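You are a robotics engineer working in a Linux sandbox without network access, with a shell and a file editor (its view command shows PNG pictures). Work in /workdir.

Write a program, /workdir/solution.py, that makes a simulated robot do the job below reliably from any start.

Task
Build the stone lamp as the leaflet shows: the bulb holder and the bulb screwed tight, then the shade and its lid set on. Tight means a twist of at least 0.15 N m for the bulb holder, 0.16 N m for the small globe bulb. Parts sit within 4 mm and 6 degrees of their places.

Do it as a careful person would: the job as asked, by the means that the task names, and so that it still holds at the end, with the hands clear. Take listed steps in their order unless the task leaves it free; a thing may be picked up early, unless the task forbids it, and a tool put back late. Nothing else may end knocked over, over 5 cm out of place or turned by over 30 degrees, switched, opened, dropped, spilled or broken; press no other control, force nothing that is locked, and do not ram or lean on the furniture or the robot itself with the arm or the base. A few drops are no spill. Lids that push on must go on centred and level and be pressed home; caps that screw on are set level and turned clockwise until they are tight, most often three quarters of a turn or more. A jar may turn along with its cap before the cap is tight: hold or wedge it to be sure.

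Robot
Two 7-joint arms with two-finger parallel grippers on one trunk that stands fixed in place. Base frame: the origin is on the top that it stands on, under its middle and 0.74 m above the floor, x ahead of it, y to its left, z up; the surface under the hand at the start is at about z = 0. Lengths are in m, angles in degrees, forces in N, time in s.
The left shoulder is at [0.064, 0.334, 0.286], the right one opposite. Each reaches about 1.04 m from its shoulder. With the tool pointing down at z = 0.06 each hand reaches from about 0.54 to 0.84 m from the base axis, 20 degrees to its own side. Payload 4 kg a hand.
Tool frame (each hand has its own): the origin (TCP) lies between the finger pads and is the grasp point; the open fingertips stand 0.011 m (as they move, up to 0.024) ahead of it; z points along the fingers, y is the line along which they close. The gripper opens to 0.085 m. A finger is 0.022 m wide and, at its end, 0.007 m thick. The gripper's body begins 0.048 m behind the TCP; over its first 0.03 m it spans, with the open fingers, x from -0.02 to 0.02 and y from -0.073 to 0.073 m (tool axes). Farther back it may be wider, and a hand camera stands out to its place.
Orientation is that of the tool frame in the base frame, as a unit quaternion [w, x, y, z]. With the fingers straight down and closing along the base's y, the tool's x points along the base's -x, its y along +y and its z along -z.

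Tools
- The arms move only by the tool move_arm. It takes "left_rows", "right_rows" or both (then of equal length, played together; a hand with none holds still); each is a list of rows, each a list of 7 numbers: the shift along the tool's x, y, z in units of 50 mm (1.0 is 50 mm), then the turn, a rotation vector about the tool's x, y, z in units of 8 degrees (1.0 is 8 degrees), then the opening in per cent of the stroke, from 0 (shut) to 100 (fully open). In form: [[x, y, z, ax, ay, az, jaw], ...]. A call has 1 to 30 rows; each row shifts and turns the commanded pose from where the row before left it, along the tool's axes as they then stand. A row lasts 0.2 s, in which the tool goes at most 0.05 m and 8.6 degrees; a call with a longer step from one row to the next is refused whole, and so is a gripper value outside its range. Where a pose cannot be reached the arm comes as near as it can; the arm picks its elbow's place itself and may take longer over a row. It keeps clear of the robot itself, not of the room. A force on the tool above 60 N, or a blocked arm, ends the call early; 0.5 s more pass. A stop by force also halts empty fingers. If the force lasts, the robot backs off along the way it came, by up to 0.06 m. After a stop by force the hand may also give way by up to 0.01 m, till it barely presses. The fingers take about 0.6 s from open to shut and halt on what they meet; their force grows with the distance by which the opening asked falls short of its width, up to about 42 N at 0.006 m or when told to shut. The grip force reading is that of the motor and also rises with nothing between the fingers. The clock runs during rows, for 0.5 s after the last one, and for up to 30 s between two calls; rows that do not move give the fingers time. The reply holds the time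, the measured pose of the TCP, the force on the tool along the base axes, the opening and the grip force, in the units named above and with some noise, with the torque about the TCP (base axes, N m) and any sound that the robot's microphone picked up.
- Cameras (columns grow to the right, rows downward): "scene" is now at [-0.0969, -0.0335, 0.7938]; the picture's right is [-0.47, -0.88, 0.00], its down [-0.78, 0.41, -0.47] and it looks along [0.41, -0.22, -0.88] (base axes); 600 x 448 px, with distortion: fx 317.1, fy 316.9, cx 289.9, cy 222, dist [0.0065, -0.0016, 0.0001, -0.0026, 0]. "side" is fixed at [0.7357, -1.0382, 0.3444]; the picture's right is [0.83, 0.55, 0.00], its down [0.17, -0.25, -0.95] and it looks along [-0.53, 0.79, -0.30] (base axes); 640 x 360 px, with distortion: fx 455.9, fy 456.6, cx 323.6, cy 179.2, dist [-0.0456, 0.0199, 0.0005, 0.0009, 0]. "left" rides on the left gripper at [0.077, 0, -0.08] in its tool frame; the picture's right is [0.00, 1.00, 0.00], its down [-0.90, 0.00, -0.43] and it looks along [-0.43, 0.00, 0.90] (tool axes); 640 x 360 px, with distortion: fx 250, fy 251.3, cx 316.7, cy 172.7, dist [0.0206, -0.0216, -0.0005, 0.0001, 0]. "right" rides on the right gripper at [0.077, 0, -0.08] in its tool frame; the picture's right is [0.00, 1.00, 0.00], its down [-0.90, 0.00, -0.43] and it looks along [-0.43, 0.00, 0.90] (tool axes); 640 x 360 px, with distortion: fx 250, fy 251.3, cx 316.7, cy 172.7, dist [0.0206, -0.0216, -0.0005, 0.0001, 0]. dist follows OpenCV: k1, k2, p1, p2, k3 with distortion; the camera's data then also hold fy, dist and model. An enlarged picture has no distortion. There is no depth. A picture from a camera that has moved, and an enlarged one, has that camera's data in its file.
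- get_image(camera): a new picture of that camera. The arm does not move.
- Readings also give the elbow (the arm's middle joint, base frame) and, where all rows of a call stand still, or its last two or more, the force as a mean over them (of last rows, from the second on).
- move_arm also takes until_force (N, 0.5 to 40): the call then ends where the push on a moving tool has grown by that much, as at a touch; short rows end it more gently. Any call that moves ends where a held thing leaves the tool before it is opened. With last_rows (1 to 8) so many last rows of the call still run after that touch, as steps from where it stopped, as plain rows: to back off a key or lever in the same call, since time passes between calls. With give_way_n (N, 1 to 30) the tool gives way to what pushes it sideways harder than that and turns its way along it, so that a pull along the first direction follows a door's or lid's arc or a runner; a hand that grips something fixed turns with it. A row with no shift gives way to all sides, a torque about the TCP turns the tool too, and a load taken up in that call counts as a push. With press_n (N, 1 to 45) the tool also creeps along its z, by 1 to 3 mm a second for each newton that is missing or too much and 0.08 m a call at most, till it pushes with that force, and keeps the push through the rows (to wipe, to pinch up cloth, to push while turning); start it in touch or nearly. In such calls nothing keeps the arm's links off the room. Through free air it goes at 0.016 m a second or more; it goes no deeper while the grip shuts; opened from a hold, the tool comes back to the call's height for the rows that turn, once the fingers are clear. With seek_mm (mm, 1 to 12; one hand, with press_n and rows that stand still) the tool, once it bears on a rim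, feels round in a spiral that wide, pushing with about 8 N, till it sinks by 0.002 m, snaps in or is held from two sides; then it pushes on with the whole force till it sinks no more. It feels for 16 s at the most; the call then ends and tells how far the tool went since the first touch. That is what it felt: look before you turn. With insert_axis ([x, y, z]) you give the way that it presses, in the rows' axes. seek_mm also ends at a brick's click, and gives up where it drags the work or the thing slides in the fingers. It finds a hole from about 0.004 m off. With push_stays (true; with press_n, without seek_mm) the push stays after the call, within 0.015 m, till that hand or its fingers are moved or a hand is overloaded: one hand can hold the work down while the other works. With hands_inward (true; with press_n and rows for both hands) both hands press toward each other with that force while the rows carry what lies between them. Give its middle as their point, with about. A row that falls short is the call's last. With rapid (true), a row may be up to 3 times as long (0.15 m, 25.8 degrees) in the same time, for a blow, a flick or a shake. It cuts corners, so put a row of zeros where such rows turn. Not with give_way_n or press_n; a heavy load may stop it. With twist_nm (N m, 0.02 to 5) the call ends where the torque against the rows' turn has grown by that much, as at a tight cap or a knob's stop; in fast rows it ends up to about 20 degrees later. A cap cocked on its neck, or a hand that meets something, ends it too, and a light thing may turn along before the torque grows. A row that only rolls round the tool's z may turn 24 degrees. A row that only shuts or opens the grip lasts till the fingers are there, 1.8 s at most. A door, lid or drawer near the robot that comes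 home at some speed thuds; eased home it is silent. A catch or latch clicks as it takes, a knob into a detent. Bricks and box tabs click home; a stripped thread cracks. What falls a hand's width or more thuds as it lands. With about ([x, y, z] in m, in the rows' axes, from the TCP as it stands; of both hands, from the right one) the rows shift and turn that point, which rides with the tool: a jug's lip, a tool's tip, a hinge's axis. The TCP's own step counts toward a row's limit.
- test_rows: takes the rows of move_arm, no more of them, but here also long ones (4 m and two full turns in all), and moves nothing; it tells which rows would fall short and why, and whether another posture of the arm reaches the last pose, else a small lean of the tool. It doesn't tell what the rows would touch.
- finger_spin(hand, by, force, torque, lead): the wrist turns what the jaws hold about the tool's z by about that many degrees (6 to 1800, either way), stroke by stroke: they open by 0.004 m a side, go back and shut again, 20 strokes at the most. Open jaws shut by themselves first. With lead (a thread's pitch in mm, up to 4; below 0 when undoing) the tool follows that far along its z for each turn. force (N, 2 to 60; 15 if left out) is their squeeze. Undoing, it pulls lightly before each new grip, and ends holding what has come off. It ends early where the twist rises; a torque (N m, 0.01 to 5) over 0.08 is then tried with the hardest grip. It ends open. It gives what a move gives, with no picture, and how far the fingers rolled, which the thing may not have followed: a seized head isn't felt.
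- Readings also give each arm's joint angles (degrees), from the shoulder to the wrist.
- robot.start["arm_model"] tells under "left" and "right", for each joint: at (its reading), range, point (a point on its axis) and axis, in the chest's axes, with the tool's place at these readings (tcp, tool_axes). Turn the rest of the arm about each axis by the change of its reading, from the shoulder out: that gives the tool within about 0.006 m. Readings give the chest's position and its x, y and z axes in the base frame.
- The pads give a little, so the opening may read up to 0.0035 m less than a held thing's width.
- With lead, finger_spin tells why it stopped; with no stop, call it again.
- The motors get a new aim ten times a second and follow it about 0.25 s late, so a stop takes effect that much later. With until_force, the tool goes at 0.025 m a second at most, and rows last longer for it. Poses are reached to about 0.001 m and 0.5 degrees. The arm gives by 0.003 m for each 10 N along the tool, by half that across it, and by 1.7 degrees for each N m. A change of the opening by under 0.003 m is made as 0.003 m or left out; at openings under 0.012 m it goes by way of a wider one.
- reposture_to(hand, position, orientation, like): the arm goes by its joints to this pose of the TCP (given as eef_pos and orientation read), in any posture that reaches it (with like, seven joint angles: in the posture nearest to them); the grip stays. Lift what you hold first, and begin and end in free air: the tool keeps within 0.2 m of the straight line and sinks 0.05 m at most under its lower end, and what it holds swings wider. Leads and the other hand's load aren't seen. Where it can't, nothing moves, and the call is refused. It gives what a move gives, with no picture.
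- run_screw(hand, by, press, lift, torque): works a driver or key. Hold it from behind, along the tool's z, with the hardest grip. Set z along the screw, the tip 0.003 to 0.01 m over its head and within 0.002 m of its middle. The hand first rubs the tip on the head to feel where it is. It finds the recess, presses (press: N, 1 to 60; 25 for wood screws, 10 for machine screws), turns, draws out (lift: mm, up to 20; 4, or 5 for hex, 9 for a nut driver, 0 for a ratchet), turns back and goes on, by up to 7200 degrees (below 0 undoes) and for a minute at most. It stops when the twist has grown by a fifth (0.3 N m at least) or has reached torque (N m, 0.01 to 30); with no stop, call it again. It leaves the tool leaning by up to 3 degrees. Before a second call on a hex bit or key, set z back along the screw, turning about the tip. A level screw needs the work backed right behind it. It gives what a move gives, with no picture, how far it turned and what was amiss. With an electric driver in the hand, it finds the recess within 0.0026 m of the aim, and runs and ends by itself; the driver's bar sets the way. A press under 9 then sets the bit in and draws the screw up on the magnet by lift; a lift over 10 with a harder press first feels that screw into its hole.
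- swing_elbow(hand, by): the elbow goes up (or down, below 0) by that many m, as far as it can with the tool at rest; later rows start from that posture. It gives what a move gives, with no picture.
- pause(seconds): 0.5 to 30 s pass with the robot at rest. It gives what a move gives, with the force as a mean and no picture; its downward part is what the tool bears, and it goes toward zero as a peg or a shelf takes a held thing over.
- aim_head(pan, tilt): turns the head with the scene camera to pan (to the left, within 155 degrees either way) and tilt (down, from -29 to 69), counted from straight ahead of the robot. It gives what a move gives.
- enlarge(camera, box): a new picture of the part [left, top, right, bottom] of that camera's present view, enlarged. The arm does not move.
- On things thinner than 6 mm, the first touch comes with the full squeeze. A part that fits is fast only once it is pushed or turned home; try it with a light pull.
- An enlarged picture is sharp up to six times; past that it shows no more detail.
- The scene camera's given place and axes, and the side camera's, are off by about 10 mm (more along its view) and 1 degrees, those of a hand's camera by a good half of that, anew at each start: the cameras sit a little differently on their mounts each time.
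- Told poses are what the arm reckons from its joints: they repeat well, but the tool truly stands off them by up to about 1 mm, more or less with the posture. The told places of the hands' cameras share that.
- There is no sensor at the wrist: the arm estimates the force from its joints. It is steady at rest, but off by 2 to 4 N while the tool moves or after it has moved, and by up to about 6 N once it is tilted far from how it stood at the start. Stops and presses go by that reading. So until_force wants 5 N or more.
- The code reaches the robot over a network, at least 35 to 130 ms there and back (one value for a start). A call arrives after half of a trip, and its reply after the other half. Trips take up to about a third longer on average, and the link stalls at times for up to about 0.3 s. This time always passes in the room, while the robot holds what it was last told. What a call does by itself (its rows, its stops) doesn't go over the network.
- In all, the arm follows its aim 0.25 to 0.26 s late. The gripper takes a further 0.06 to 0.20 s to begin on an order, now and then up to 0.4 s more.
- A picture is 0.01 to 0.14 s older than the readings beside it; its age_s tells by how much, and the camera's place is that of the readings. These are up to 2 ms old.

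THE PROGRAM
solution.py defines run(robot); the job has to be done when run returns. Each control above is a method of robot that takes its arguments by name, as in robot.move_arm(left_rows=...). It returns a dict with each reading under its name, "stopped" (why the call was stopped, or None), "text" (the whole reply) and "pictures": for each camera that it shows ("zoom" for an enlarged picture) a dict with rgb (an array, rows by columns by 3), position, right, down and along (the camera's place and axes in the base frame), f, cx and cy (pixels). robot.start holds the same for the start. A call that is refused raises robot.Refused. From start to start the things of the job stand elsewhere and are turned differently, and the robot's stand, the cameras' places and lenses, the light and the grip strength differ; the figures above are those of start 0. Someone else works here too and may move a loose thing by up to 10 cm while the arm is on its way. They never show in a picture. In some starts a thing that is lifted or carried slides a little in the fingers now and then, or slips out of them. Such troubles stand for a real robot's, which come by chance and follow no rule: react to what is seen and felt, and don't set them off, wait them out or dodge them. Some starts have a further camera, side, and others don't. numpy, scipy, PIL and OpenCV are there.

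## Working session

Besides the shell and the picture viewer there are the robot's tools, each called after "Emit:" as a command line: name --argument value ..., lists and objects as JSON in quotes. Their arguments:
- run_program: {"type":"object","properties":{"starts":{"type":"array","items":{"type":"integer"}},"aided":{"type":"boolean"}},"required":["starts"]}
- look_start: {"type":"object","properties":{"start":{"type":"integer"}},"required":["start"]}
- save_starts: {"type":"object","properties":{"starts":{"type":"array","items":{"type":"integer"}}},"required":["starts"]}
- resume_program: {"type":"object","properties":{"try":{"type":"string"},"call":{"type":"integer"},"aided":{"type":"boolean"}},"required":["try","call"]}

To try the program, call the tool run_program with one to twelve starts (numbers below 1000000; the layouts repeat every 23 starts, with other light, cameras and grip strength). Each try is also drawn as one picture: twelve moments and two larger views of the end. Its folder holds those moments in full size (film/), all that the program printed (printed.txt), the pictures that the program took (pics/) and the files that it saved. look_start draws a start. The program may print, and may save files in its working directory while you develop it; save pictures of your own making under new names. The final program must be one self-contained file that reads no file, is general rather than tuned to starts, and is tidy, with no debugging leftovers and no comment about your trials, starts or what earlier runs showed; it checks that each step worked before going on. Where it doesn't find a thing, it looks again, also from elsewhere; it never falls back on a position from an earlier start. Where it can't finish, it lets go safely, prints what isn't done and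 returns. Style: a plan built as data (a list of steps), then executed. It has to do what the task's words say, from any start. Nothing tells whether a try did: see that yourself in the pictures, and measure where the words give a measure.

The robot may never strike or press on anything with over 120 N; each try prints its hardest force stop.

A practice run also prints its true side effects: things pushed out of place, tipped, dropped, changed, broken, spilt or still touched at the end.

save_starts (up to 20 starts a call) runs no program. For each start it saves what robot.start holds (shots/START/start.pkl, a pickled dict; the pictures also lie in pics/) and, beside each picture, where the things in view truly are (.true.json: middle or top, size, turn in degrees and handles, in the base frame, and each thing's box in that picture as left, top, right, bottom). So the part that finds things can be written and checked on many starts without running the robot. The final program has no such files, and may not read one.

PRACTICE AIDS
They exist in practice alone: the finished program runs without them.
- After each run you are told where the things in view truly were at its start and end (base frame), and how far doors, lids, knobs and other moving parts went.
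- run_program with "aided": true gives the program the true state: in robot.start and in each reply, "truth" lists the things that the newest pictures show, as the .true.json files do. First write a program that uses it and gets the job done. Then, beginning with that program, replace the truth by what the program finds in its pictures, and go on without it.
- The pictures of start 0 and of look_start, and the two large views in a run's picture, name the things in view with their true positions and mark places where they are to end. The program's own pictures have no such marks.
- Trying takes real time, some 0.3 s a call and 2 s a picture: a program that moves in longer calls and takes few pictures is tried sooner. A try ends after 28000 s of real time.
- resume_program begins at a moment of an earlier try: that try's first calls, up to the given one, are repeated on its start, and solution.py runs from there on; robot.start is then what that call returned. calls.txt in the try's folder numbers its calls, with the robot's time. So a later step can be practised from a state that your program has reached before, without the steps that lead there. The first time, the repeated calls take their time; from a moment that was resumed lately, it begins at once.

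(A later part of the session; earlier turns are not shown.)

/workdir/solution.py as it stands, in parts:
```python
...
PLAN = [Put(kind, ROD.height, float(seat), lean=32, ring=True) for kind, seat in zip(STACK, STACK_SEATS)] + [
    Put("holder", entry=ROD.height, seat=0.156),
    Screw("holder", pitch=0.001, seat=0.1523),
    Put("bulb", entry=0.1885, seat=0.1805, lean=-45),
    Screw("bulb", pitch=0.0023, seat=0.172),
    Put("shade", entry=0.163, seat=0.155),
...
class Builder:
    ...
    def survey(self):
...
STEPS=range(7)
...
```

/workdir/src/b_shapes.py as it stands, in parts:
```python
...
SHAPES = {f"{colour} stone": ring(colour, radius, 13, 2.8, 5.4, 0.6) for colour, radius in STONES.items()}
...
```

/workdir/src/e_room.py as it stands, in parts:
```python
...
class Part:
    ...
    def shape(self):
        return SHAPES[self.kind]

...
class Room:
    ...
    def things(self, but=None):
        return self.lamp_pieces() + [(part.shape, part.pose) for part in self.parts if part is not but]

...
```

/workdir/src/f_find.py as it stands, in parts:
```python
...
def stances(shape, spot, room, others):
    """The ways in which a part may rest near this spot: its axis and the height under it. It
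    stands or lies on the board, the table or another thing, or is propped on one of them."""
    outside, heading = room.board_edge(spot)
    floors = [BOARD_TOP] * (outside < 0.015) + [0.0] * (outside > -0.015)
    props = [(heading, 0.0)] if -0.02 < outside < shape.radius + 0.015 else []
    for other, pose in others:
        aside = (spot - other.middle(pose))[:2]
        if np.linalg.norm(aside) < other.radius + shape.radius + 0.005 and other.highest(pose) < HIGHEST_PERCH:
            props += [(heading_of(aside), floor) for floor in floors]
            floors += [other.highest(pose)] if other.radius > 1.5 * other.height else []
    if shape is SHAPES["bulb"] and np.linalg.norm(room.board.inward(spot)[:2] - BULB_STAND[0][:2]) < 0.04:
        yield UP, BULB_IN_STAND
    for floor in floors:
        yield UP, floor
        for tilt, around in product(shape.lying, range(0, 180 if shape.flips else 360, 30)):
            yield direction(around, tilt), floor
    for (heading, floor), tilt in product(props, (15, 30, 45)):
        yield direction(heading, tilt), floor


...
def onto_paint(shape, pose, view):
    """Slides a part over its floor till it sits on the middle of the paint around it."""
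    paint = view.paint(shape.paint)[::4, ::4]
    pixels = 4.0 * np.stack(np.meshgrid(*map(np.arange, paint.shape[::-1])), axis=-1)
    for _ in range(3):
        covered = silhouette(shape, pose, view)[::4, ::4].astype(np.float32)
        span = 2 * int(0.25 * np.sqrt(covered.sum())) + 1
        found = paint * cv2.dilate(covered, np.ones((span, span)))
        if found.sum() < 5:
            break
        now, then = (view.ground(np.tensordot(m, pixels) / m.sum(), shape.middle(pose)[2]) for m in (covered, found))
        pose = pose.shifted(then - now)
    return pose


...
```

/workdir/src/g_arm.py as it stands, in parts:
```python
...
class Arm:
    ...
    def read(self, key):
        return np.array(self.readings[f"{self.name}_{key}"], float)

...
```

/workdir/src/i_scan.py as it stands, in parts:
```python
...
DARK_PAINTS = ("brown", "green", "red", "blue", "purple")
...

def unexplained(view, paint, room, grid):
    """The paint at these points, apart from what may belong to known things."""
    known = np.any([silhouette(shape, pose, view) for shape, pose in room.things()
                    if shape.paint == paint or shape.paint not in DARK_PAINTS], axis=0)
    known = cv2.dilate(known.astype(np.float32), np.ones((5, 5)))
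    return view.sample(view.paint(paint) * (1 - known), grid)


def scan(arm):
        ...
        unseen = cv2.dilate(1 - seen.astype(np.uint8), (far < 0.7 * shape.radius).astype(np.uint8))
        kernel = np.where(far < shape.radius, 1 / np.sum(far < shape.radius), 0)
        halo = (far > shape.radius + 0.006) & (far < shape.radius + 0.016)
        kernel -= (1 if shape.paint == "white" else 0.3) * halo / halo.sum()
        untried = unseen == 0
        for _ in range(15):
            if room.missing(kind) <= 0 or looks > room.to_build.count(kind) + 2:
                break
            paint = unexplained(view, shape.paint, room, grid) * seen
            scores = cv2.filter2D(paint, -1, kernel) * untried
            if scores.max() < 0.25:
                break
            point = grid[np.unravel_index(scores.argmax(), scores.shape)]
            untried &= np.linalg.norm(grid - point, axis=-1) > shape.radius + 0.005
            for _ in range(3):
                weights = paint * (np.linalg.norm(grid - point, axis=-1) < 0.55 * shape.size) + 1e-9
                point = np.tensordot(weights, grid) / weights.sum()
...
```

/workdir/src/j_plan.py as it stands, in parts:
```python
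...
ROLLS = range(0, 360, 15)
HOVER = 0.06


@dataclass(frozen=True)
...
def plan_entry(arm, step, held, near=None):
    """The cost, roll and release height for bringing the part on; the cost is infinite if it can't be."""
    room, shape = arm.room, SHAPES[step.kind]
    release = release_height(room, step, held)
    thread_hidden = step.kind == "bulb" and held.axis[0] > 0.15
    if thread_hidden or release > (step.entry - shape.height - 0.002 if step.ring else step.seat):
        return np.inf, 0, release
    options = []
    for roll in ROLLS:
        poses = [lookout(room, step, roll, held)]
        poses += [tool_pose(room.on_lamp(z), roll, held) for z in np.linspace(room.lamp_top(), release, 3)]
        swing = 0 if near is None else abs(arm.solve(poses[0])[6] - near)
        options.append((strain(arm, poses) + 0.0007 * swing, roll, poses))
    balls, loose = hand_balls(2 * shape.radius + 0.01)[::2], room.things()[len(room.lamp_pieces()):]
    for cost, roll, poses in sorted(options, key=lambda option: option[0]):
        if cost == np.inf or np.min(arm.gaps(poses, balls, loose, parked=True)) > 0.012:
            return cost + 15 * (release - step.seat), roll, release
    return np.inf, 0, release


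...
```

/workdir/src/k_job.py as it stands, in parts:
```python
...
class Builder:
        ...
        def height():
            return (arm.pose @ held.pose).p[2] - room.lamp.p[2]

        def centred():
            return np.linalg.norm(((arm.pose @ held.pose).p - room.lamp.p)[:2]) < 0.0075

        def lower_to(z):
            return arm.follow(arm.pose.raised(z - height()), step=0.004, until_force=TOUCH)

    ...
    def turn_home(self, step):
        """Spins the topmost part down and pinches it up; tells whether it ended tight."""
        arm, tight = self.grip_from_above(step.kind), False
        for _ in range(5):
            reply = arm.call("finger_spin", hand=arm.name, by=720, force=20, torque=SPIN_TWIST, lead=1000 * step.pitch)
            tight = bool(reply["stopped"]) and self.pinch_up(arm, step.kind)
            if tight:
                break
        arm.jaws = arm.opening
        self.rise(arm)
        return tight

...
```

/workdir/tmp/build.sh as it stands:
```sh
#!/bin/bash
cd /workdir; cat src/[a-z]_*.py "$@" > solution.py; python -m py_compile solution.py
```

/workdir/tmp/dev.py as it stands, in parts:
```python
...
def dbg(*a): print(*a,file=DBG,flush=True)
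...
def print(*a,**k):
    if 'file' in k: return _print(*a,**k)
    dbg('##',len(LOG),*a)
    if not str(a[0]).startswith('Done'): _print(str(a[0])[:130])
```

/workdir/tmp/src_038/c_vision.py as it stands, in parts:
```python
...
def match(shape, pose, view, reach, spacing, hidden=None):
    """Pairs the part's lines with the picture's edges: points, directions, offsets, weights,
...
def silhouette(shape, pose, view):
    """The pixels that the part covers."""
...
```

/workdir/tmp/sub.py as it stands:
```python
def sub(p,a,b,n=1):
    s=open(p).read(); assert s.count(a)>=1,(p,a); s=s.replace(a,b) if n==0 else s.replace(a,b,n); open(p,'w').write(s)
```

```bash
cd /workdir && cat tmp/dev.py tmp/x10a.py tmp/x10.py tmp/t49.py; ls runs | tail -40
```

```text
import pickle, time, sys, traceback
LOG=[]; TRUTH={}; TAG=['']; DBG=open('dbg.txt','w')
def dbg(*a): print(*a,file=DBG,flush=True)
def _picture(self, box=(0,0,640,360)):
    r=self.robot.enlarge(camera=self.name, box=[float(v) for v in box]); p=r['pictures']['zoom']
    f=sys._getframe(); names=[]
    while f: names.append(f.f_code.co_name); f=f.f_back
    rm=self.room
    LOG.append(dict(tag=TAG[0],by=[n for n in names[1:9] if n not in('view','close_up','w') and n[0]!='<'][:3],cam=self.name,box=box,pic={k:v for k,v in p.items() if k!='rgb'},truth=r.get('truth'),
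        st={k:v for k,v in self.readings.items() if k.startswith(('left','right','t','chest')) and k not in('text','truth')},grey=self.grey,mount=(self.mount.p,self.mount.R),shape=p['rgb'].shape,
        room=_room(rm),held=self.held and (self.held.kind,_p(self.held.pose))))
    return p
Arm.picture=_picture
def _p(x): return None if x is None else (x.p,x.R)
def _room(r): return dict(board=_p(r.board),leaflet=_p(r.leaflet),lamp=_p(r.lamp),built=list(r.built),to_build=list(r.to_build),parts=[(p.kind,_p(p.pose),p.score) for p in r.parts])
def dump(b,name='state.pkl'):
    pickle.dump(dict(**_room(b.room),arms={a.name:dict(mount=_p(a.mount),grey=a.grey) for a in b.arms},readings={k:v for k,v in b.arms[0].readings.items() if k not in('pictures','truth')}),open(name,'wb'))
    pickle.dump(LOG,open('log.pkl','wb'))
def _wrap(owner,name,after):
    old=globals()[name] if owner is None else getattr(owner,name)
    def w(*a,**k):
        pre=after(None,a,k,None,True)
        r=old(*a,**k); after(r,a,k,pre,False); return r
    if owner is None: globals()[name]=w
    else: setattr(owner,name,w)
def mm(v): return np.round(np.asarray(v)*1e3,1).tolist()
def _lean(h): return round(float(np.degrees(np.arctan2(h.axis[0],-h.axis[2]))),1)
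NC=[0]
def _call(r,a,k,pre,first):
    if first: NC[0]+=1; return
    if r.get('stopped') or r.get('heard'): dbg('   !',a[0].name,a[1],[x for x in k if 'rows' not in x],r['t'],str(r.get('stopped'))[:70],r.get('heard') or '',mm(a[0].pose.p),r.get('fingers rolled') or '')
_wrap(Arm,'call',_call)
def _survey(r,a,k,pre,first):
    if not first: b=a[0]; dump(b,'survey.pkl'); dbg('survey',len(LOG),'missing',[k for k in SHAPES if b.room.missing(k)],' '.join(f"{p.kind[:3]}{p.score*100:.0f}" for p in b.room.parts))
_wrap(Builder,'survey',_survey)
def _end(r,a,k,pre,first):
    dump(a[0])
    if not first: _print('cpu',round(time.process_time()),'t',a[0].arms[0].readings['t'],'pics',len(LOG),'calls',NC[0],'built',len(a[0].room.built))
_wrap(Builder,'withdraw',_end)
def _aim(r,a,k,pre,first):
    if first: TAG[0]=f'{len(a[0].room.built)} {a[1].kind}'; return
    if r.slide is not None: dbg(TAG[0],r.arm.name,'SLIDE',mm(r.slide),'pic',len(LOG)-1,'at',mm(r.part.middle),'slant',round(180-r.tool.tilt)); return
    dbg(TAG[0],r.arm.name,'pic',len(LOG)-1,'at',mm(r.part.middle),'tilt',round(r.part.pose.tilt),'score',round(r.part.score,2),'lean',_lean(r.held),'slant',round(180-r.tool.tilt),'cost',round(r.cost,2),'space',mm(r.space),'slack',round(r.arm.slack(r.tool)),terr(r.part.kind,r.part.middle,3,r.part.pose))
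_wrap(Builder,'aim',_aim)
def _grip(r,a,k,pre,first):
    arm=a[1]
    if first: return arm.held.pose
    h=arm.held.pose; dbg('   grip pic',len(LOG)-1,'' if r else 'UNCLEAR','open',mm(arm.opening),'moved',mm(h.p-pre.p),'lean',_lean(h),terr(arm.held.kind,arm.held.shape.middle(arm.pose@h),3,arm.pose@h))
_wrap(Builder,'check_grip',_grip)
def _lg(r,a,k,pre,first):
    arm=a[1]
    if first and arm.held is not None: dbg('   release z',mm((arm.pose@arm.held.pose).p[2]-arm.room.lamp.p[2]),'F',arm.read('contact_force').round(1))
_wrap(Builder,'let_go',_lg)
def _insp(r,a,k,pre,first):
    if not first: dbg('   inspect pic',len(LOG)-1,r,INSP); INSP.clear()
INSP=[]
_wrap(Builder,'inspect',_insp)
def _merit(r,a,k,pre,first):
    if not first and sys._getframe(2).f_code.co_name=='inspect':
        L=sys._getframe(2).f_locals; d=a[0].middle(a[1])-L['target']; ray=unit(L['target']-a[2].camera.p)
        INSP.append(f"m{r:.2f} off{1e3*np.linalg.norm(np.cross(d,ray)):.1f} dz{1e3*(d-ray*(d@ray))[2]:.1f} tilt{a[1].tilt:.1f}")
_wrap(None,'merit',_merit)
def _tw(r,a,k,pre,first):
    if not first: DBG.write(f' {r:.2f}')
_wrap(Builder,'stroke',_tw)
def _sl(r,a,k,pre,first):
    if first: return a[0].room.lamp.p
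    dbg('   lamp pic',len(LOG)-1,'moved',mm((a[0].room.lamp.p-pre)[:2]),'score',round(r,2),terr('base',a[0].room.lamp.p,2))
_wrap(Builder,'sight_lamp',_sl)
def _lw(r,a,k,pre,first):
    if not first and not r: dbg('   NOT CAUGHT',mm((a[1].pose@a[1].held.pose).p-a[0].room.lamp.p))
_wrap(Builder,'lower',_lw)
def terr(kind,p,n=3,pose=None):
    T=LOG[-1]['truth']; T=T['things'] if isinstance(T,dict) else T
    key={'lid':'lid','shade':'lamp shade','bulb':'globe','base':'lamp base'}.get(kind,kind)
    T=[x for x in T or [] if key in x['name']]
    if not T: return ''
    x=min(T,key=lambda x:np.linalg.norm(np.array(x['centre'])-p))
    return f"err {mm((p-x['centre'])[:n])}"+('' if pose is None else f" tilt {pose.tilt:.0f}/{x.get('tilt')}")
_print=print
def print(*a,**k):
    if 'file' in k: return _print(*a,**k)
    dbg('##',len(LOG),*a)
    if not str(a[0]).startswith('Done'): _print(str(a[0])[:130])
NEAR_LAMP=.75
STEPS=range(7)

# practice harness: drops each part once near the lamp or over another part
_lu=Builder.line_up
DROPPED=set(); RNG=[None]
def line_up(self, arm, step):
    r=_lu(self, arm, step); room=self.room
    if id(step) in DROPPED: return r
    DROPPED.add(id(step)); rng=RNG[0]; here=arm.pose@arm.held.pose
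    for _ in range(30):
        if rng.random()<NEAR_LAMP:
            to=room.lamp.p+rng.uniform(.028,.075)*direction(heading_of(here.p-room.lamp.p)+rng.uniform(-70,70),90); what='lamp'
        else:
            o=room.parts[rng.integers(len(room.parts))]; to=o.middle+rng.uniform(0,o.shape.radius+.005)*direction(rng.uniform(0,360),90); what=o.kind
            if room.board_edge(to)[0]>-.03: continue
        goal=arm.pose.shifted((to-here.p)*[1,1,0])
        if arm.slack(goal)>2 and arm.clearance([goal],arm.balls())>.008 and arm.route(goal,False): break
    else: return r
    arm.travel(goal); kind=arm.held.kind; arm.held=None; arm.set_jaws(arm.opening+.012); arm.play([np.zeros(6)]*5)
    raise Trouble(f'TEST drop over {what} r={1e3*np.linalg.norm((to-room.lamp.p)[:2]):.0f}')
Builder.line_up=line_up
def run(robot):
    b=Builder(robot); RNG[0]=np.random.default_rng(int(abs(robot.start['left_eef_pos'][0]+robot.start['pictures']['left']['f'])*1e4))
    try:
        b.survey()
        for k,st in enumerate(PLAN):
            if k not in STEPS:
                continue
            (b.put if isinstance(st,Put) else b.screw)(st); print('Done',st)
    except Trouble as e: print('Stopped',st,e)
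    finally: b.withdraw()
exec(open('tmp/sh.py').read().split("if __name__")[0])
r,kindname,tp=sys.argv[1],sys.argv[2],np.array(eval(sys.argv[3])); L=load('runs/'+r); ims=[]
for i in range(*map(int,sys.argv[4:6])):
    l=L[i]; v=lv(l); room=roomof(l); cell=.003; sh=SHAPES[kindname]
    if l['by'][0]!='scan': print(i,l['by'][0]); continue
    grid=room.board.outward(flat_grid(*(np.arange(-h,h,cell) for h in BOARD_HALF+.05),.02)); far=np.linalg.norm(flat_grid(*[np.arange(-16,17)*cell]*2,0),axis=-1)
    kern=np.where(far<sh.radius,1/np.sum(far<sh.radius),0); halo=(far>sh.radius+.006)&(far<sh.radius+.016); kern-=.3*halo/halo.sum()
    near=np.linalg.norm(grid-v.ground(v.project(tp),.02),axis=-1)<.012
    if not v.shows(tp) or not near.any(): continue
    print(i,'score',cv2.filter2D(unexplained(v,sh.paint,room,grid),-1,kern)[near].max().round(2),'raw',cv2.filter2D(v.sample(v.paint(sh.paint),grid),-1,kern)[near].max().round(2),end='; ')
    u=v.project(tp); c=cv2.getRectSubPix(np.clip(v.rgb[...,::-1]*1.3,0,255).astype('u1'),(48,48),tuple(map(float,u))); p=cv2.getRectSubPix((v.paint(sh.paint)*255).astype('u1'),(48,48),tuple(map(float,u)))
    ims.append(cv2.resize(np.vstack([c,np.dstack([p]*3)]),None,fx=3,fy=3,interpolation=cv2.INTER_CUBIC))
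sheet(ims[:10],10)
036_start30
036_start33
036_start34
036_start35
036_start36
036_start37
036_start41
036_start43
036_start44
036_start45
037_start46
037_start47
037_start48
037_start49
037_start50
037_start51
037_start52
037_start54
037_start55
037_start60
037_start62
037_start68
038_start71
038_start76
038_start79
038_start80
038_start81
038_start82
038_start84
038_start86
038_start87
038_start88
038_start89
038_start90
039_start0
039_start15
039_start2
039_start6
039_start8
039_start82
```

```bash
cd /workdir && python - <<'E'
import glob,re
import numpy as np
seats=0.0295+np.cumsum([0]+[0.013 if i%2==0 else .009 for i in range(10)])
out=[]
for f in sorted(glob.glob('runs/03[6789]_*/dbg.txt')):
    L=open(f).read().split('\n'); n=None
    for i,l in enumerate(L):
        m=re.match(r'(\d+) (\w+)',l)
        if m: n=int(m.group(1)); head=l; hi=i
        m=re.match(r'\s+release z ([\d.]+) F (.*)',l)
        if m and n is not None and n<11 and float(m.group(1))>25:
            d=float(m.group(1))-seats[n]*1e3
            out.append(d)
            if d>45: print(f[5:-8],round(d),'\n   '.join(x[:150] for x in L[hi:i+2]))
print(len(out),np.percentile(out,[10,50,75,90,95,99]))
E
```

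```text
036_start33 63 3 spacer right pic 84 at [451.0, -335.7, 16.5] tilt 0 score 0.62 lean 32.0 slant 32 cost 1.02 space 28.4 slack 16 
      grip pic 85  open 21.9 moved [-1.8, -0.7, -0.6] lean 40.8 
      lamp pic 86 moved [0.6, 0.9] score 0.47 
      grip pic 87  open 21.9 moved [0.5, 0.4, -0.5] lean 41.0 
      lamp pic 88 moved [-0.3, 0.2] score 0.46 
      ! right move_arm ['until_force'] 283.0 stopped in row 9 (right hand): the force on the tool changed by as muc  [342.5, -207.3, 179.7] 
      ! right move_arm ['press_n', 'seek_mm', 'insert_axis'] 286.6 stopped in row 10 (right hand): it sank and bears again, or is held fr  [342.6, -206.6
      ! right move_arm ['until_force'] 287.7 stopped in row 2 (right hand): the force on the tool changed by as muc  [342.3, -206.8, 166.2] 
      release z 127.4 F [-1.6  1.3 -4.3]
      inspect pic 89 seated ['m0.29 off0.3 dz-0.1 tilt2.4']
036_start36 57 3 spacer left pic 79 at [290.6, -395.1, 16.5] tilt 0 score 0.58 lean 32.0 slant 32 cost 1.04 space 19.8 slack 37 
      grip pic 80  open 22.0 moved [-2.2, 1.6, 1.8] lean 32.7 
      lamp pic 81 moved [0.1, -0.7] score 0.42 
      grip pic 82  open 22.0 moved [-1.5, -0.1, -0.1] lean 41.0 
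      lamp pic 83 moved [0.3, 0.2] score 0.42 
      grip pic 84  open 22.0 moved [0.5, 0.3, -1.2] lean 42.4 
      lamp pic 85 moved [-0.4, -0.0] score 0.42 
      ! left move_arm ['until_force'] 303.1 stopped in row 4 (left hand): the force on the tool changed by as much  [248.9, -207.8, 200.2] 
      ! left move_arm ['press_n', 'seek_mm', 'insert_axis'] 307.8 stopped in row 10 (left hand): it sank and bears again, or is held fro  [247.5, -206.5,
      ! left move_arm ['until_force'] 308.9 stopped in row 3 (left hand): the force on the tool changed by as much  [247.7, -206.5, 179.2] 
      ! left move_arm ['press_n', 'seek_mm', 'insert_axis'] 313.5 stopped in row 10 (left hand): it sank and bears again, or is held fro  [247.5, -206.3,
      ! left move_arm ['until_force'] 314.7 stopped in row 3 (left hand): the force on the tool changed by as much  [247.3, -206.1, 171.4] 
      ! left move_arm ['press_n', 'seek_mm', 'insert_axis'] 319.8 stopped in row 10 (left hand): it sank and bears again, or is held fro  [247.5, -205.8,
      release z 121.9 F [-0.8 -2.8  0.2]
      inspect pic 86 seated ['m0.28 off1.0 dz-0.6 tilt0.7']
037_start49 61 5 spacer right pic 88 at [377.4, -338.4, 4.5] tilt 0 score 0.52 lean 15.0 slant 15 cost 1.0 space 34.8 slack 16 
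      grip pic 89  open 22.0 moved [-0.5, -0.8, -1.2] lean 33.0 
      lamp pic 90 moved [0.1, -0.4] score 0.47 
      grip pic 91  open 22.0 moved [1.2, -0.2, -1.3] lean 43.1 
      lamp pic 92 moved [-0.3, 0.2] score 0.41 
      grip pic 93  open 22.0 moved [-0.5, -0.0, -0.4] lean 42.7 
      lamp pic 94 moved [-0.2, -0.2] score 0.42 
      ! right move_arm ['until_force'] 388.5 stopped in row 2 (right hand): the force on the tool changed by as muc  [254.3, 82.1, 200.1] 
      ! right move_arm ['press_n', 'seek_mm', 'insert_axis'] 394.2 stopped in row 10 (right hand): it sank and bears again, or is held fr  [258.2, 80.9, 
      ! right move_arm ['until_force'] 395.4 stopped in row 3 (right hand): the force on the tool changed by as muc  [258.4, 81.3, 194.6] 
      ! right move_arm ['press_n', 'seek_mm', 'insert_axis'] 398.0 stopped in row 10 (right hand): it sank and bears again, or is held fr  [256.6, 81.4, 
      ! right move_arm ['until_force'] 399.1 stopped in row 2 (right hand): the force on the tool changed by as muc  [256.6, 81.4, 188.0] 
      ! right move_arm ['press_n', 'seek_mm', 'insert_axis'] 407.3 stopped in row 10 (right hand): it sank and bears again, or is held fr  [256.3, 81.5, 
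      release z 147.8 F [-2.3  1.2 -1. ]
      inspect pic 95 seated ['m0.24 off1.5 dz0.8 tilt1.8']
402 [ 0.2    1.1    2.5    5.69  15.165 40.992]
```

```bash
cd /workdir && cat > tmp/e1.py <<'E'
exec(open('tmp/sub.py').read())
sub('src/i_scan.py','''def unexplained(view, paint, room, grid):
    """The paint at these points, apart from what may belong to known things."""
    known = np.any([silhouette(shape, pose, view) for shape, pose in room.things()
                    if shape.paint == paint or shape.paint not in DARK_PAINTS], axis=0)
''','''def unexplained(view, kind, room, grid):
    """This kind's paint at these points, apart from what may belong to known things. The part
    that is due may have fallen on one of them."""
    paint, perches = SHAPES[kind].paint, DARK_PAINTS if kind == room.to_build[0] else ()
    known = np.any([silhouette(shape, pose, view) for shape, pose in room.things()
                    if shape.paint == paint or shape.paint not in perches], axis=0)
''')
sub('src/i_scan.py','unexplained(view, shape.paint, room, grid)','unexplained(view, kind, room, grid)')
sub('src/f_find.py','other.radius > 1.5 * other.height','other.radius > 1.4 * other.height')
sub('src/j_plan.py','HOVER = 0.06\n','HOVER = 0.06\nLONGEST_SLIDE = 0.055\n')
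sub('src/j_plan.py','''    if thread_hidden or release > (step.entry - shape.height - 0.002 if step.ring else step.seat):
''','''    highest = min(step.entry - shape.height - 0.002, step.seat + LONGEST_SLIDE) if step.ring else step.seat
    if thread_hidden or release > highest:
''')
sub('src/k_job.py','''            for _ in range(3):
                if not centred() or not lower_to(release + 0.001) or height() < max(release + 0.006, step.entry - 0.03):
                    break
''','''            deep_enough = max(release + 0.006, min(step.entry - 0.03, step.seat + LONGEST_SLIDE))
            for tries in range(6):
                if not centred() or not lower_to(release + 0.001) or height() < deep_enough:
                    break
                if tries >= 3 and height() > step.entry - 0.005:
                    break
''')
E
python tmp/e1.py; cat tmp/sub.py; grep -n "deep_enough" -A8 src/k_job.py | head -30
```

```text
def sub(p,a,b,n=1):
    s=open(p).read(); assert s.count(a)>=1,(p,a); s=s.replace(a,b) if n==0 else s.replace(a,b,n); open(p,'w').write(s)
271:            deep_enough = max(release + 0.006, min(step.entry - 0.03, step.seat + LONGEST_SLIDE))
272-            for tries in range(6):
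273:                if not centred() or not lower_to(release + 0.001) or height() < deep_enough:
274-                    break
275-                if tries >= 3 and height() > step.entry - 0.005:
276-                    break
277-                feel_in()
278-            return centred() and height() < step.entry - 0.012 or self.holds_fast(arm, unloaded)
279-        lower_to(step.seat - 0.006)
280-        for short in (0.0012, 0.0025, 0.0025):
281-            if centred() and height() > step.seat + short:
```

```bash
cd /workdir && cat > tmp/e1.py <<'E'
exec(open('tmp/sub.py').read())
sub('src/k_job.py','''            for tries in range(6):
                if not centred() or not lower_to(release + 0.001) or height() < deep_enough:
                    break
                if tries >= 3 and height() > step.entry - 0.005:
                    break
''','''            for _ in range(5):
                if not centred() or not lower_to(release + 0.001) or height() < deep_enough:
                    break
''')
E
python tmp/e1.py; printf 'NEAR_LAMP=.6\nSTEPS=range(11,17)\n' > tmp/x10b.py; tmp/build.sh tmp/dev.py tmp/x10b.py tmp/x10.py; cat tmp/why.sh
```

```text
#!/bin/bash
# why.sh run [before] : context of each trouble
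grep -B${2:-4} -E "Trying|NOT CAUGHT|Stopped|thud|crack" runs/$1/dbg.txt | sed -e 's/stopped in row/row/; s/the force on the tool changed by as mu[a-z]*/F/; s/the force on the tool changed by as m/F/; s/Trying again to //' | cut -c1-${3:-190}
```

```bash
cd /workdir && python - <<'E'
exec(open('tmp/sub.py').read())
sub('tmp/x10.py',"    try:\n        b.survey()","    b.room.to_build=[s.kind for k,s in sorted(enumerate(PLAN),key=lambda e:e[0] not in STEPS) if isinstance(s,Put)]\n    try:\n        b.survey()")
E
tmp/build.sh tmp/dev.py tmp/x10b.py tmp/x10.py; tail -15 solution.py
```

```text
    else: return r
    arm.travel(goal); kind=arm.held.kind; arm.held=None; arm.set_jaws(arm.opening+.012); arm.play([np.zeros(6)]*5)
    raise Trouble(f'TEST drop over {what} r={1e3*np.linalg.norm((to-room.lamp.p)[:2]):.0f}')
Builder.line_up=line_up
def run(robot):
    b=Builder(robot); RNG[0]=np.random.default_rng(int(abs(robot.start['left_eef_pos'][0]+robot.start['pictures']['left']['f'])*1e4))
    b.room.to_build=[s.kind for k,s in sorted(enumerate(PLAN),key=lambda e:e[0] not in STEPS) if isinstance(s,Put)]
    try:
        b.survey()
        for k,st in enumerate(PLAN):
            if k not in STEPS:
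                continue
            (b.put if isinstance(st,Put) else b.screw)(st); print('Done',st)
    except Trouble as e: print('Stopped',st,e)
    finally: b.withdraw()
```

Emit:
run_program --starts '[0,2,6,8,15,19]' --aided true

```text
start 0: the program ran to its end; ended at 336 s after 188 calls; force stops 0; side effects: none; picture: runs/040_start0/film.png
truly, at the start (base frame, m): green stone disc middle [0.409, -0.009, 0.019], turned -180.0 degrees; brass spacer middle [0.458, -0.504, 0.017], turned -87.0 degrees; red stone disc middle [0.304, 0.035, 0.019], turned -160.0 degrees; brass spacer middle [0.417, -0.529, 0.017], turned 83.0 degrees; blue stone disc middle [0.28, -0.363, 0.019], turned -167.0 degrees; brass spacer middle [0.501, -0.466, 0.017], turned -122.0 degrees; yellow stone disc middle [0.322, 0.14, 0.007], turned -10.0 degrees; brass spacer middle [0.398, -0.421, 0.017], turned 121.0 degrees; purple stone disc middle [0.475, -0.084, 0.019], turned -130.0 degrees; brass spacer middle [0.358, -0.632, 0.005], turned 119.0 degrees; white stone disc middle [0.239, -0.046, 0.014], turned 131.0 degrees; amber lamp shade middle [0.375, -0.344, 0.051], turned 177.0 degrees; brass shade lid middle [0.503, -0.595, 0.026], turned -30.0 degrees; bulb holder middle [0.302, -0.454, 0.03], turned 170.0 degrees; small globe bulb middle [0.431, -0.6, 0.025], turned -3.0 degrees; lamp leaflet middle [0.627, -0.03, 0.133], turned -90.0 degrees
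truly, at the end (base frame, m): green stone disc middle [0.409, -0.009, 0.019], turned -180.0 degrees; brass spacer middle [0.458, -0.504, 0.017], turned -87.0 degrees; red stone disc middle [0.304, 0.035, 0.019], turned -160.0 degrees; brass spacer middle [0.417, -0.529, 0.017], turned 83.0 degrees; blue stone disc middle [0.28, -0.363, 0.019], turned -167.0 degrees; brass spacer middle [0.501, -0.466, 0.017], turned -122.0 degrees; yellow stone disc middle [0.322, 0.14, 0.007], turned -10.0 degrees; brass spacer middle [0.398, -0.421, 0.017], turned 121.0 degrees; purple stone disc middle [0.475, -0.084, 0.019], turned -130.0 degrees; brass spacer middle [0.358, -0.632, 0.005], turned 119.0 degrees; white stone disc middle [0.239, -0.046, 0.014], turned 131.0 degrees; amber lamp shade middle [0.375, -0.344, 0.051], turned 177.0 degrees; brass shade lid middle [0.503, -0.595, 0.026], turned -30.0 degrees; bulb holder middle [0.316, 0.033, 0.043], turned -142.0 degrees; small globe bulb middle [0.431, -0.6, 0.025], turned -3.0 degrees
truly, parts that move: iron heat dial turns from 0 (shut) to 270 (open) degrees: 0 at the start, 0 to 0 on the way, 0 at the end
Trying again to put the holder on: TEST drop over red stone r=249.
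Stopped
cpu 85 t 336.5 pics 107 calls 81 built 1

start 2: the program ran to its end; ended at 575 s after 341 calls; force stops 0; side effects: none; picture: runs/040_start2/film.png
truly, at the start (base frame, m): green stone disc middle [0.38, 0.431, 0.019], turned -167.0 degrees; brass spacer middle [0.357, 0.072, 0.017], turned -112.0 degrees; red stone disc middle [0.227, 0.635, 0.013], turned 173.0 degrees; brass spacer middle [0.275, 0.163, 0.017], turned -165.0 degrees; blue stone disc middle [0.16, 0.456, 0.019], turned -177.0 degrees; brass spacer middle [0.357, 0.009, 0.017], turned 91.0 degrees; yellow stone disc middle [0.361, 0.584, 0.019], turned -95.0 degrees; brass spacer middle [0.392, 0.177, 0.017], turned -49.0 degrees; purple stone disc middle [0.386, 0.293, 0.019], turned -9.0 degrees; brass spacer middle [0.352, 0.233, 0.017], turned 121.0 degrees; white stone disc middle [0.141, 0.566, 0.015], turned -153.0 degrees; amber lamp shade middle [0.286, -0.152, 0.039], turned -168.0 degrees; brass shade lid middle [0.287, 0.064, 0.026], turned 89.0 degrees; bulb holder middle [0.2, 0.074, 0.03], turned 105.0 degrees; small globe bulb middle [0.226, -0.029, 0.031], turned 48.0 degrees; lamp leaflet middle [0.527, 0.47, 0.133], turned -90.0 degrees
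truly, at the end (base frame, m): green stone disc middle [0.38, 0.431, 0.019], turned -167.0 degrees; brass spacer middle [0.357, 0.072, 0.017], turned -112.0 degrees; red stone disc middle [0.227, 0.635, 0.013], turned 173.0 degrees; brass spacer middle [0.275, 0.163, 0.017], turned -165.0 degrees; blue stone disc middle [0.16, 0.456, 0.019], turned -177.0 degrees; brass spacer middle [0.357, 0.009, 0.017], turned 91.0 degrees; yellow stone disc middle [0.361, 0.584, 0.019], turned -95.0 degrees; brass spacer middle [0.392, 0.177, 0.017], turned -49.0 degrees; purple stone disc middle [0.387, 0.293, 0.019], turned -9.0 degrees; brass spacer middle [0.353, 0.233, 0.017], turned 122.0 degrees; white stone disc middle [0.14, 0.566, 0.014], turned -153.0 degrees; amber lamp shade middle [0.286, -0.152, 0.039], turned -168.0 degrees; brass shade lid middle [0.287, 0.064, 0.026], turned 89.0 degrees; bulb holder middle [0.245, 0.285, 0.182], turned 171.0 degrees; small globe bulb middle [0.335, 0.272, 0.026], turned -8.0 degrees
Trying again to put the holder on: TEST drop over lamp r=54.
Trying again to put the bulb on: TEST drop over spacer r=125.
Trying again to put the bulb on: it is not on the lamp.
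Trying again to put the bulb on: no hand can get at the bulb.
Trying again to put the bulb on: no hand can get at the bulb.
Trying again to put the bulb on: no hand can get at the bulb.
Trying again to put the bulb on: no hand can get at the bulb.
Trying again to put the bulb on: no hand can get at the bulb.
Trying again to put the bulb on: no hand can get at the bulb.
Stopped
cpu 99 t 574.5 pics 106 calls 235 built 1

start 6: the program ran to its end; ended at 618 s after 425 calls; force stops 0; side effects: none; picture: runs/040_start6/film.png
truly, at the start (base frame, m): green stone disc middle [0.336, 0.351, 0.019], turned -173.0 degrees; brass spacer middle [0.267, -0.22, 0.017], turned 154.0 degrees; red stone disc middle [0.219, 0.266, 0.019], turned -48.0 degrees; brass spacer middle [0.407, -0.059, 0.017], turned 109.0 degrees; blue stone disc middle [0.178, 0.163, 0.019], turned 34.0 degrees; brass spacer middle [0.388, -0.294, 0.017], turned -114.0 degrees; yellow stone disc middle [0.241, 0.37, 0.015], turned 25.0 degrees; brass spacer middle [0.238, -0.06, 0.017], turned 69.0 degrees; purple stone disc middle [0.386, 0.048, 0.019], turned -78.0 degrees; brass spacer middle [0.42, -0.101, 0.011], turned 90.0 degrees; white stone disc middle [0.152, 0.364, 0.016], turned -25.0 degrees; amber lamp shade middle [0.376, -0.389, 0.045], turned -80.0 degrees; brass shade lid middle [0.396, -0.196, 0.026], turned -57.0 degrees; bulb holder middle [0.186, -0.15, 0.03], turned 151.0 degrees; small globe bulb middle [0.285, -0.351, 0.025], turned -114.0 degrees; lamp leaflet middle [0.524, 0.205, 0.133], turned -90.0 degrees
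truly, at the end (base frame, m): green stone disc middle [0.337, 0.351, 0.019], turned -173.0 degrees; brass spacer middle [0.267, -0.22, 0.017], turned 154.0 degrees; red stone disc middle [0.22, 0.266, 0.019], turned -48.0 degrees; brass spacer middle [0.407, -0.059, 0.017], turned 109.0 degrees; blue stone disc middle [0.179, 0.163, 0.019], turned 34.0 degrees; brass spacer middle [0.388, -0.294, 0.017], turned -114.0 degrees; yellow stone disc middle [0.241, 0.37, 0.015], turned 26.0 degrees; brass spacer middle [0.238, -0.06, 0.017], turned 69.0 degrees; purple stone disc middle [0.386, 0.048, 0.019], turned -78.0 degrees; brass spacer middle [0.42, -0.101, 0.011], turned 90.0 degrees; white stone disc middle [0.152, 0.365, 0.015], turned -24.0 degrees; amber lamp shade middle [0.376, -0.39, 0.045], turned -80.0 degrees; brass shade lid middle [0.396, -0.196, 0.026], turned -57.0 degrees; bulb holder middle [0.246, 0.032, 0.182], turned -178.0 degrees; small globe bulb middle [-0.116, 0.272, 0.014], turned 130.0 degrees; lamp leaflet middle [0.524, 0.205, 0.133], turned -90.0 degrees
Trying again to put the holder on: TEST drop over lid r=272.
Trying again to put the bulb on: TEST drop over lamp r=30.
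Trying again to put the bulb on: no hand can get at the bulb.
Trying again to put the bulb on: no hand can get at the bulb.
Trying again to put the bulb on: no hand can get at the bulb.
Trying again to put the bulb on: no hand can get at the bulb.
Trying again to put the bulb on: no hand can get at the bulb.
Trying again to put the bulb on: no hand can get at the bulb.
Stopped
cpu 82 t 618.0 pics 100 calls 325 built 1

start 8: the program ran to its end; ended at 1116 s after 648 calls; force stops 0; side effects: none; picture: runs/040_start8/film.png
truly, at the start (base frame, m): green stone disc middle [0.364, -0.192, 0.019], turned 59.0 degrees; brass spacer middle [0.329, -0.545, 0.017], turned 26.0 degrees; red stone disc middle [0.28, 0.133, 0.013], turned -123.0 degrees; brass spacer middle [0.287, -0.545, 0.017], turned -151.0 degrees; blue stone disc middle [0.183, -0.008, 0.019], turned 105.0 degrees; brass spacer middle [0.22, -0.36, 0.017], turned -100.0 degrees; yellow stone disc middle [0.358, 0.129, 0.013], turned 175.0 degrees; brass spacer middle [0.249, -0.638, 0.005], turned 134.0 degrees; purple stone disc middle [0.229, -0.106, 0.019], turned -73.0 degrees; brass spacer middle [0.325, -0.373, 0.017], turned -128.0 degrees; white stone disc middle [0.085, -0.014, 0.007], turned 40.0 degrees; amber lamp shade middle [0.394, -0.652, 0.039], turned 84.0 degrees; brass shade lid middle [0.337, -0.478, 0.026], turned 179.0 degrees; bulb holder middle [0.199, -0.48, 0.03], turned -173.0 degrees; small globe bulb middle [0.398, -0.415, 0.026], turned -56.0 degrees; lamp leaflet middle [0.529, -0.03, 0.133], turned -90.0 degrees
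truly, at the end (base frame, m): green stone disc middle [0.364, -0.192, 0.019], turned 59.0 degrees; brass spacer middle [0.329, -0.545, 0.017], turned 26.0 degrees; red stone disc middle [0.28, 0.134, 0.013], turned -123.0 degrees; brass spacer middle [0.287, -0.545, 0.017], turned -151.0 degrees; blue stone disc middle [0.162, -0.004, 0.019], turned 99.0 degrees; brass spacer middle [0.22, -0.36, 0.017], turned -100.0 degrees; yellow stone disc middle [0.358, 0.13, 0.013], turned 176.0 degrees; brass spacer middle [0.249, -0.638, 0.005], turned 134.0 degrees; purple stone disc middle [0.229, -0.106, 0.019], turned -73.0 degrees; brass spacer middle [0.325, -0.373, 0.017], turned -128.0 degrees; white stone disc middle [0.085, -0.014, 0.007], turned 40.0 degrees; amber lamp shade middle [0.246, -0.216, 0.206], turned -174.0 degrees; brass shade lid middle [0.247, -0.216, 0.256], turned -53.0 degrees; bulb holder middle [0.246, -0.215, 0.182], turned -153.0 degrees; small globe bulb middle [0.246, -0.215, 0.213], turned -66.0 degrees
Trying again to put the holder on: TEST drop over lamp r=51.
Trying again to put the bulb on: TEST drop over lamp r=56.
Trying again to put the bulb on: it is not on the lamp.
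Trying again to put the shade on: TEST drop over lamp r=29.
Trying again to put the shade on: the lamp is not to be made out.
Trying again to put the lid on: TEST drop over lamp r=38.
Trying again to put the lid on: it is not on the lamp.
cpu 110 t 1115.5 pics 150 calls 498 built 4

start 15: the program ran to its end; ended at 986 s after 633 calls; force stops 0; side effects: none; picture: runs/040_start15/film.png
truly, at the start (base frame, m): green stone disc middle [0.358, 0.28, 0.019], turned 141.0 degrees; brass spacer middle [0.301, -0.158, 0.017], turned 43.0 degrees; red stone disc middle [0.304, 0.39, 0.019], turned 83.0 degrees; brass spacer middle [0.348, -0.175, 0.017], turned -133.0 degrees; blue stone disc middle [0.229, 0.239, 0.019], turned -16.0 degrees; brass spacer middle [0.424, -0.221, 0.005], turned 60.0 degrees; yellow stone disc middle [0.387, 0.381, 0.019], turned -14.0 degrees; brass spacer middle [0.395, -0.154, 0.017], turned 177.0 degrees; purple stone disc middle [0.369, 0.194, 0.019], turned -57.0 degrees; brass spacer middle [0.425, -0.336, 0.005], turned -89.0 degrees; white stone disc middle [0.22, 0.376, 0.019], turned -50.0 degrees; amber lamp shade middle [0.246, -0.341, 0.045], turned -77.0 degrees; brass shade lid middle [0.252, -0.026, 0.026], turned -81.0 degrees; bulb holder middle [0.214, -0.132, 0.03], turned -162.0 degrees; small globe bulb middle [0.396, -0.01, 0.025], turned -151.0 degrees; lamp leaflet middle [0.527, 0.27, 0.133], turned -90.0 degrees
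truly, at the end (base frame, m): green stone disc middle [0.358, 0.28, 0.019], turned 141.0 degrees; brass spacer middle [0.301, -0.158, 0.017], turned 43.0 degrees; red stone disc middle [0.304, 0.39, 0.019], turned 83.0 degrees; brass spacer middle [0.347, -0.176, 0.017], turned -133.0 degrees; blue stone disc middle [0.229, 0.239, 0.019], turned -16.0 degrees; brass spacer middle [0.424, -0.221, 0.005], turned 60.0 degrees; yellow stone disc middle [0.387, 0.381, 0.019], turned -14.0 degrees; brass spacer middle [0.396, -0.154, 0.017], turned 177.0 degrees; purple stone disc middle [0.369, 0.194, 0.019], turned -57.0 degrees; brass spacer middle [0.425, -0.336, 0.005], turned -89.0 degrees; white stone disc middle [0.22, 0.376, 0.019], turned -50.0 degrees; amber lamp shade middle [0.247, 0.084, 0.206], turned -162.0 degrees; brass shade lid middle [0.227, 0.237, 0.039], turned -53.0 degrees; bulb holder middle [0.246, 0.083, 0.182], turned -170.0 degrees; small globe bulb middle [0.246, 0.083, 0.213], turned 35.0 degrees; lamp leaflet middle [0.527, 0.27, 0.133], turned -90.0 degrees
truly, parts that move: iron heat dial turns from 0 (shut) to 270 (open) degrees: 0 at the start, 0 to 0 on the way, 0 at the end
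Trying again to put the holder on: TEST drop over lamp r=58.
Trying again to put the bulb on: TEST drop over lamp r=40.
Trying again to put the bulb on: it is not on the lamp.
Trying again to put the shade on: TEST drop over lamp r=47.
Trying again to put the shade on: the lamp is not to be made out.
Trying again to put the lid on: TEST drop over blue stone r=155.
Trying again to put the lid on: no hand can get at the lid.
Trying again to put the lid on: no hand can get at the lid.
Trying again to put the lid on: no hand can get at the lid.
Trying again to put the lid on: no hand can get at the lid.
Trying again to put the lid on: no hand can get at the lid.
Trying again to put the lid on: no hand can get at the lid.
Stopped
cpu 101 t 985.5 pics 145 calls 488 built 3

start 19: the program ran to its end; ended at 956 s after 524 calls; force stops 0; side effects: none; picture: runs/040_start19/film.png
truly, at the start (base frame, m): green stone disc middle [0.299, 0.381, 0.019], turned -73.0 degrees; brass spacer middle [0.344, 0.049, 0.017], turned 11.0 degrees; red stone disc middle [0.142, 0.424, 0.016], turned 82.0 degrees; brass spacer middle [0.342, -0.25, 0.005], turned -136.0 degrees; blue stone disc middle [0.352, 0.194, 0.019], turned -175.0 degrees; brass spacer middle [0.288, -0.154, 0.017], turned 15.0 degrees; yellow stone disc middle [0.365, 0.54, 0.007], turned -103.0 degrees; brass spacer middle [0.345, -0.188, 0.017], turned 22.0 degrees; purple stone disc middle [0.33, 0.3, 0.019], turned 110.0 degrees; brass spacer middle [0.385, -0.119, 0.017], turned -147.0 degrees; white stone disc middle [0.197, 0.349, 0.019], turned 93.0 degrees; amber lamp shade middle [0.427, -0.206, 0.045], turned -61.0 degrees; brass shade lid middle [0.277, -0.246,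 0.014], turned -2.0 degrees; bulb holder middle [0.183, -0.062, 0.03], turned 135.0 degrees; small globe bulb middle [0.265, 0.024, 0.025], turned 66.0 degrees; lamp leaflet middle [0.53, 0.394, 0.133], turned -90.0 degrees
truly, at the end (base frame, m): green stone disc middle [0.304, 0.387, 0.019], turned -77.0 degrees; brass spacer middle [0.344, 0.049, 0.017], turned 11.0 degrees; red stone disc middle [0.142, 0.424, 0.016], turned 82.0 degrees; brass spacer middle [0.342, -0.25, 0.005], turned -136.0 degrees; blue stone disc middle [0.352, 0.194, 0.019], turned -175.0 degrees; brass spacer middle [0.288, -0.154, 0.017], turned 15.0 degrees; yellow stone disc middle [0.365, 0.54, 0.007], turned -103.0 degrees; brass spacer middle [0.345, -0.188, 0.017], turned 22.0 degrees; purple stone disc middle [0.33, 0.3, 0.019], turned 110.0 degrees; brass spacer middle [0.385, -0.119, 0.017], turned -147.0 degrees; white stone disc middle [0.191, 0.351, 0.019], turned 94.0 degrees; amber lamp shade middle [0.247, 0.185, 0.206], turned -45.0 degrees; brass shade lid middle [0.247, 0.186, 0.256], turned -5.0 degrees; bulb holder middle [0.247, 0.186, 0.182], turned 170.0 degrees; small globe bulb middle [0.247, 0.186, 0.213], turned 50.0 degrees; lamp leaflet middle [0.53, 0.394, 0.133], turned -90.0 degrees
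truly, parts that move: iron heat dial turns from 0 (shut) to 270 (open) degrees: 0 at the start, 0 to 0 on the way, 0 at the end
Trying again to put the holder on: TEST drop over lamp r=56.
Trying again to put the bulb on: TEST drop over lamp r=33.
Trying again to put the bulb on: it is not on the lamp.
Trying again to put the shade on: TEST drop over lamp r=66.
Trying again to put the shade on: the lamp is not to be made out.
Trying again to put the lid on: TEST drop over lamp r=40.
cpu 130 t 956.4 pics 161 calls 363 built 4
```

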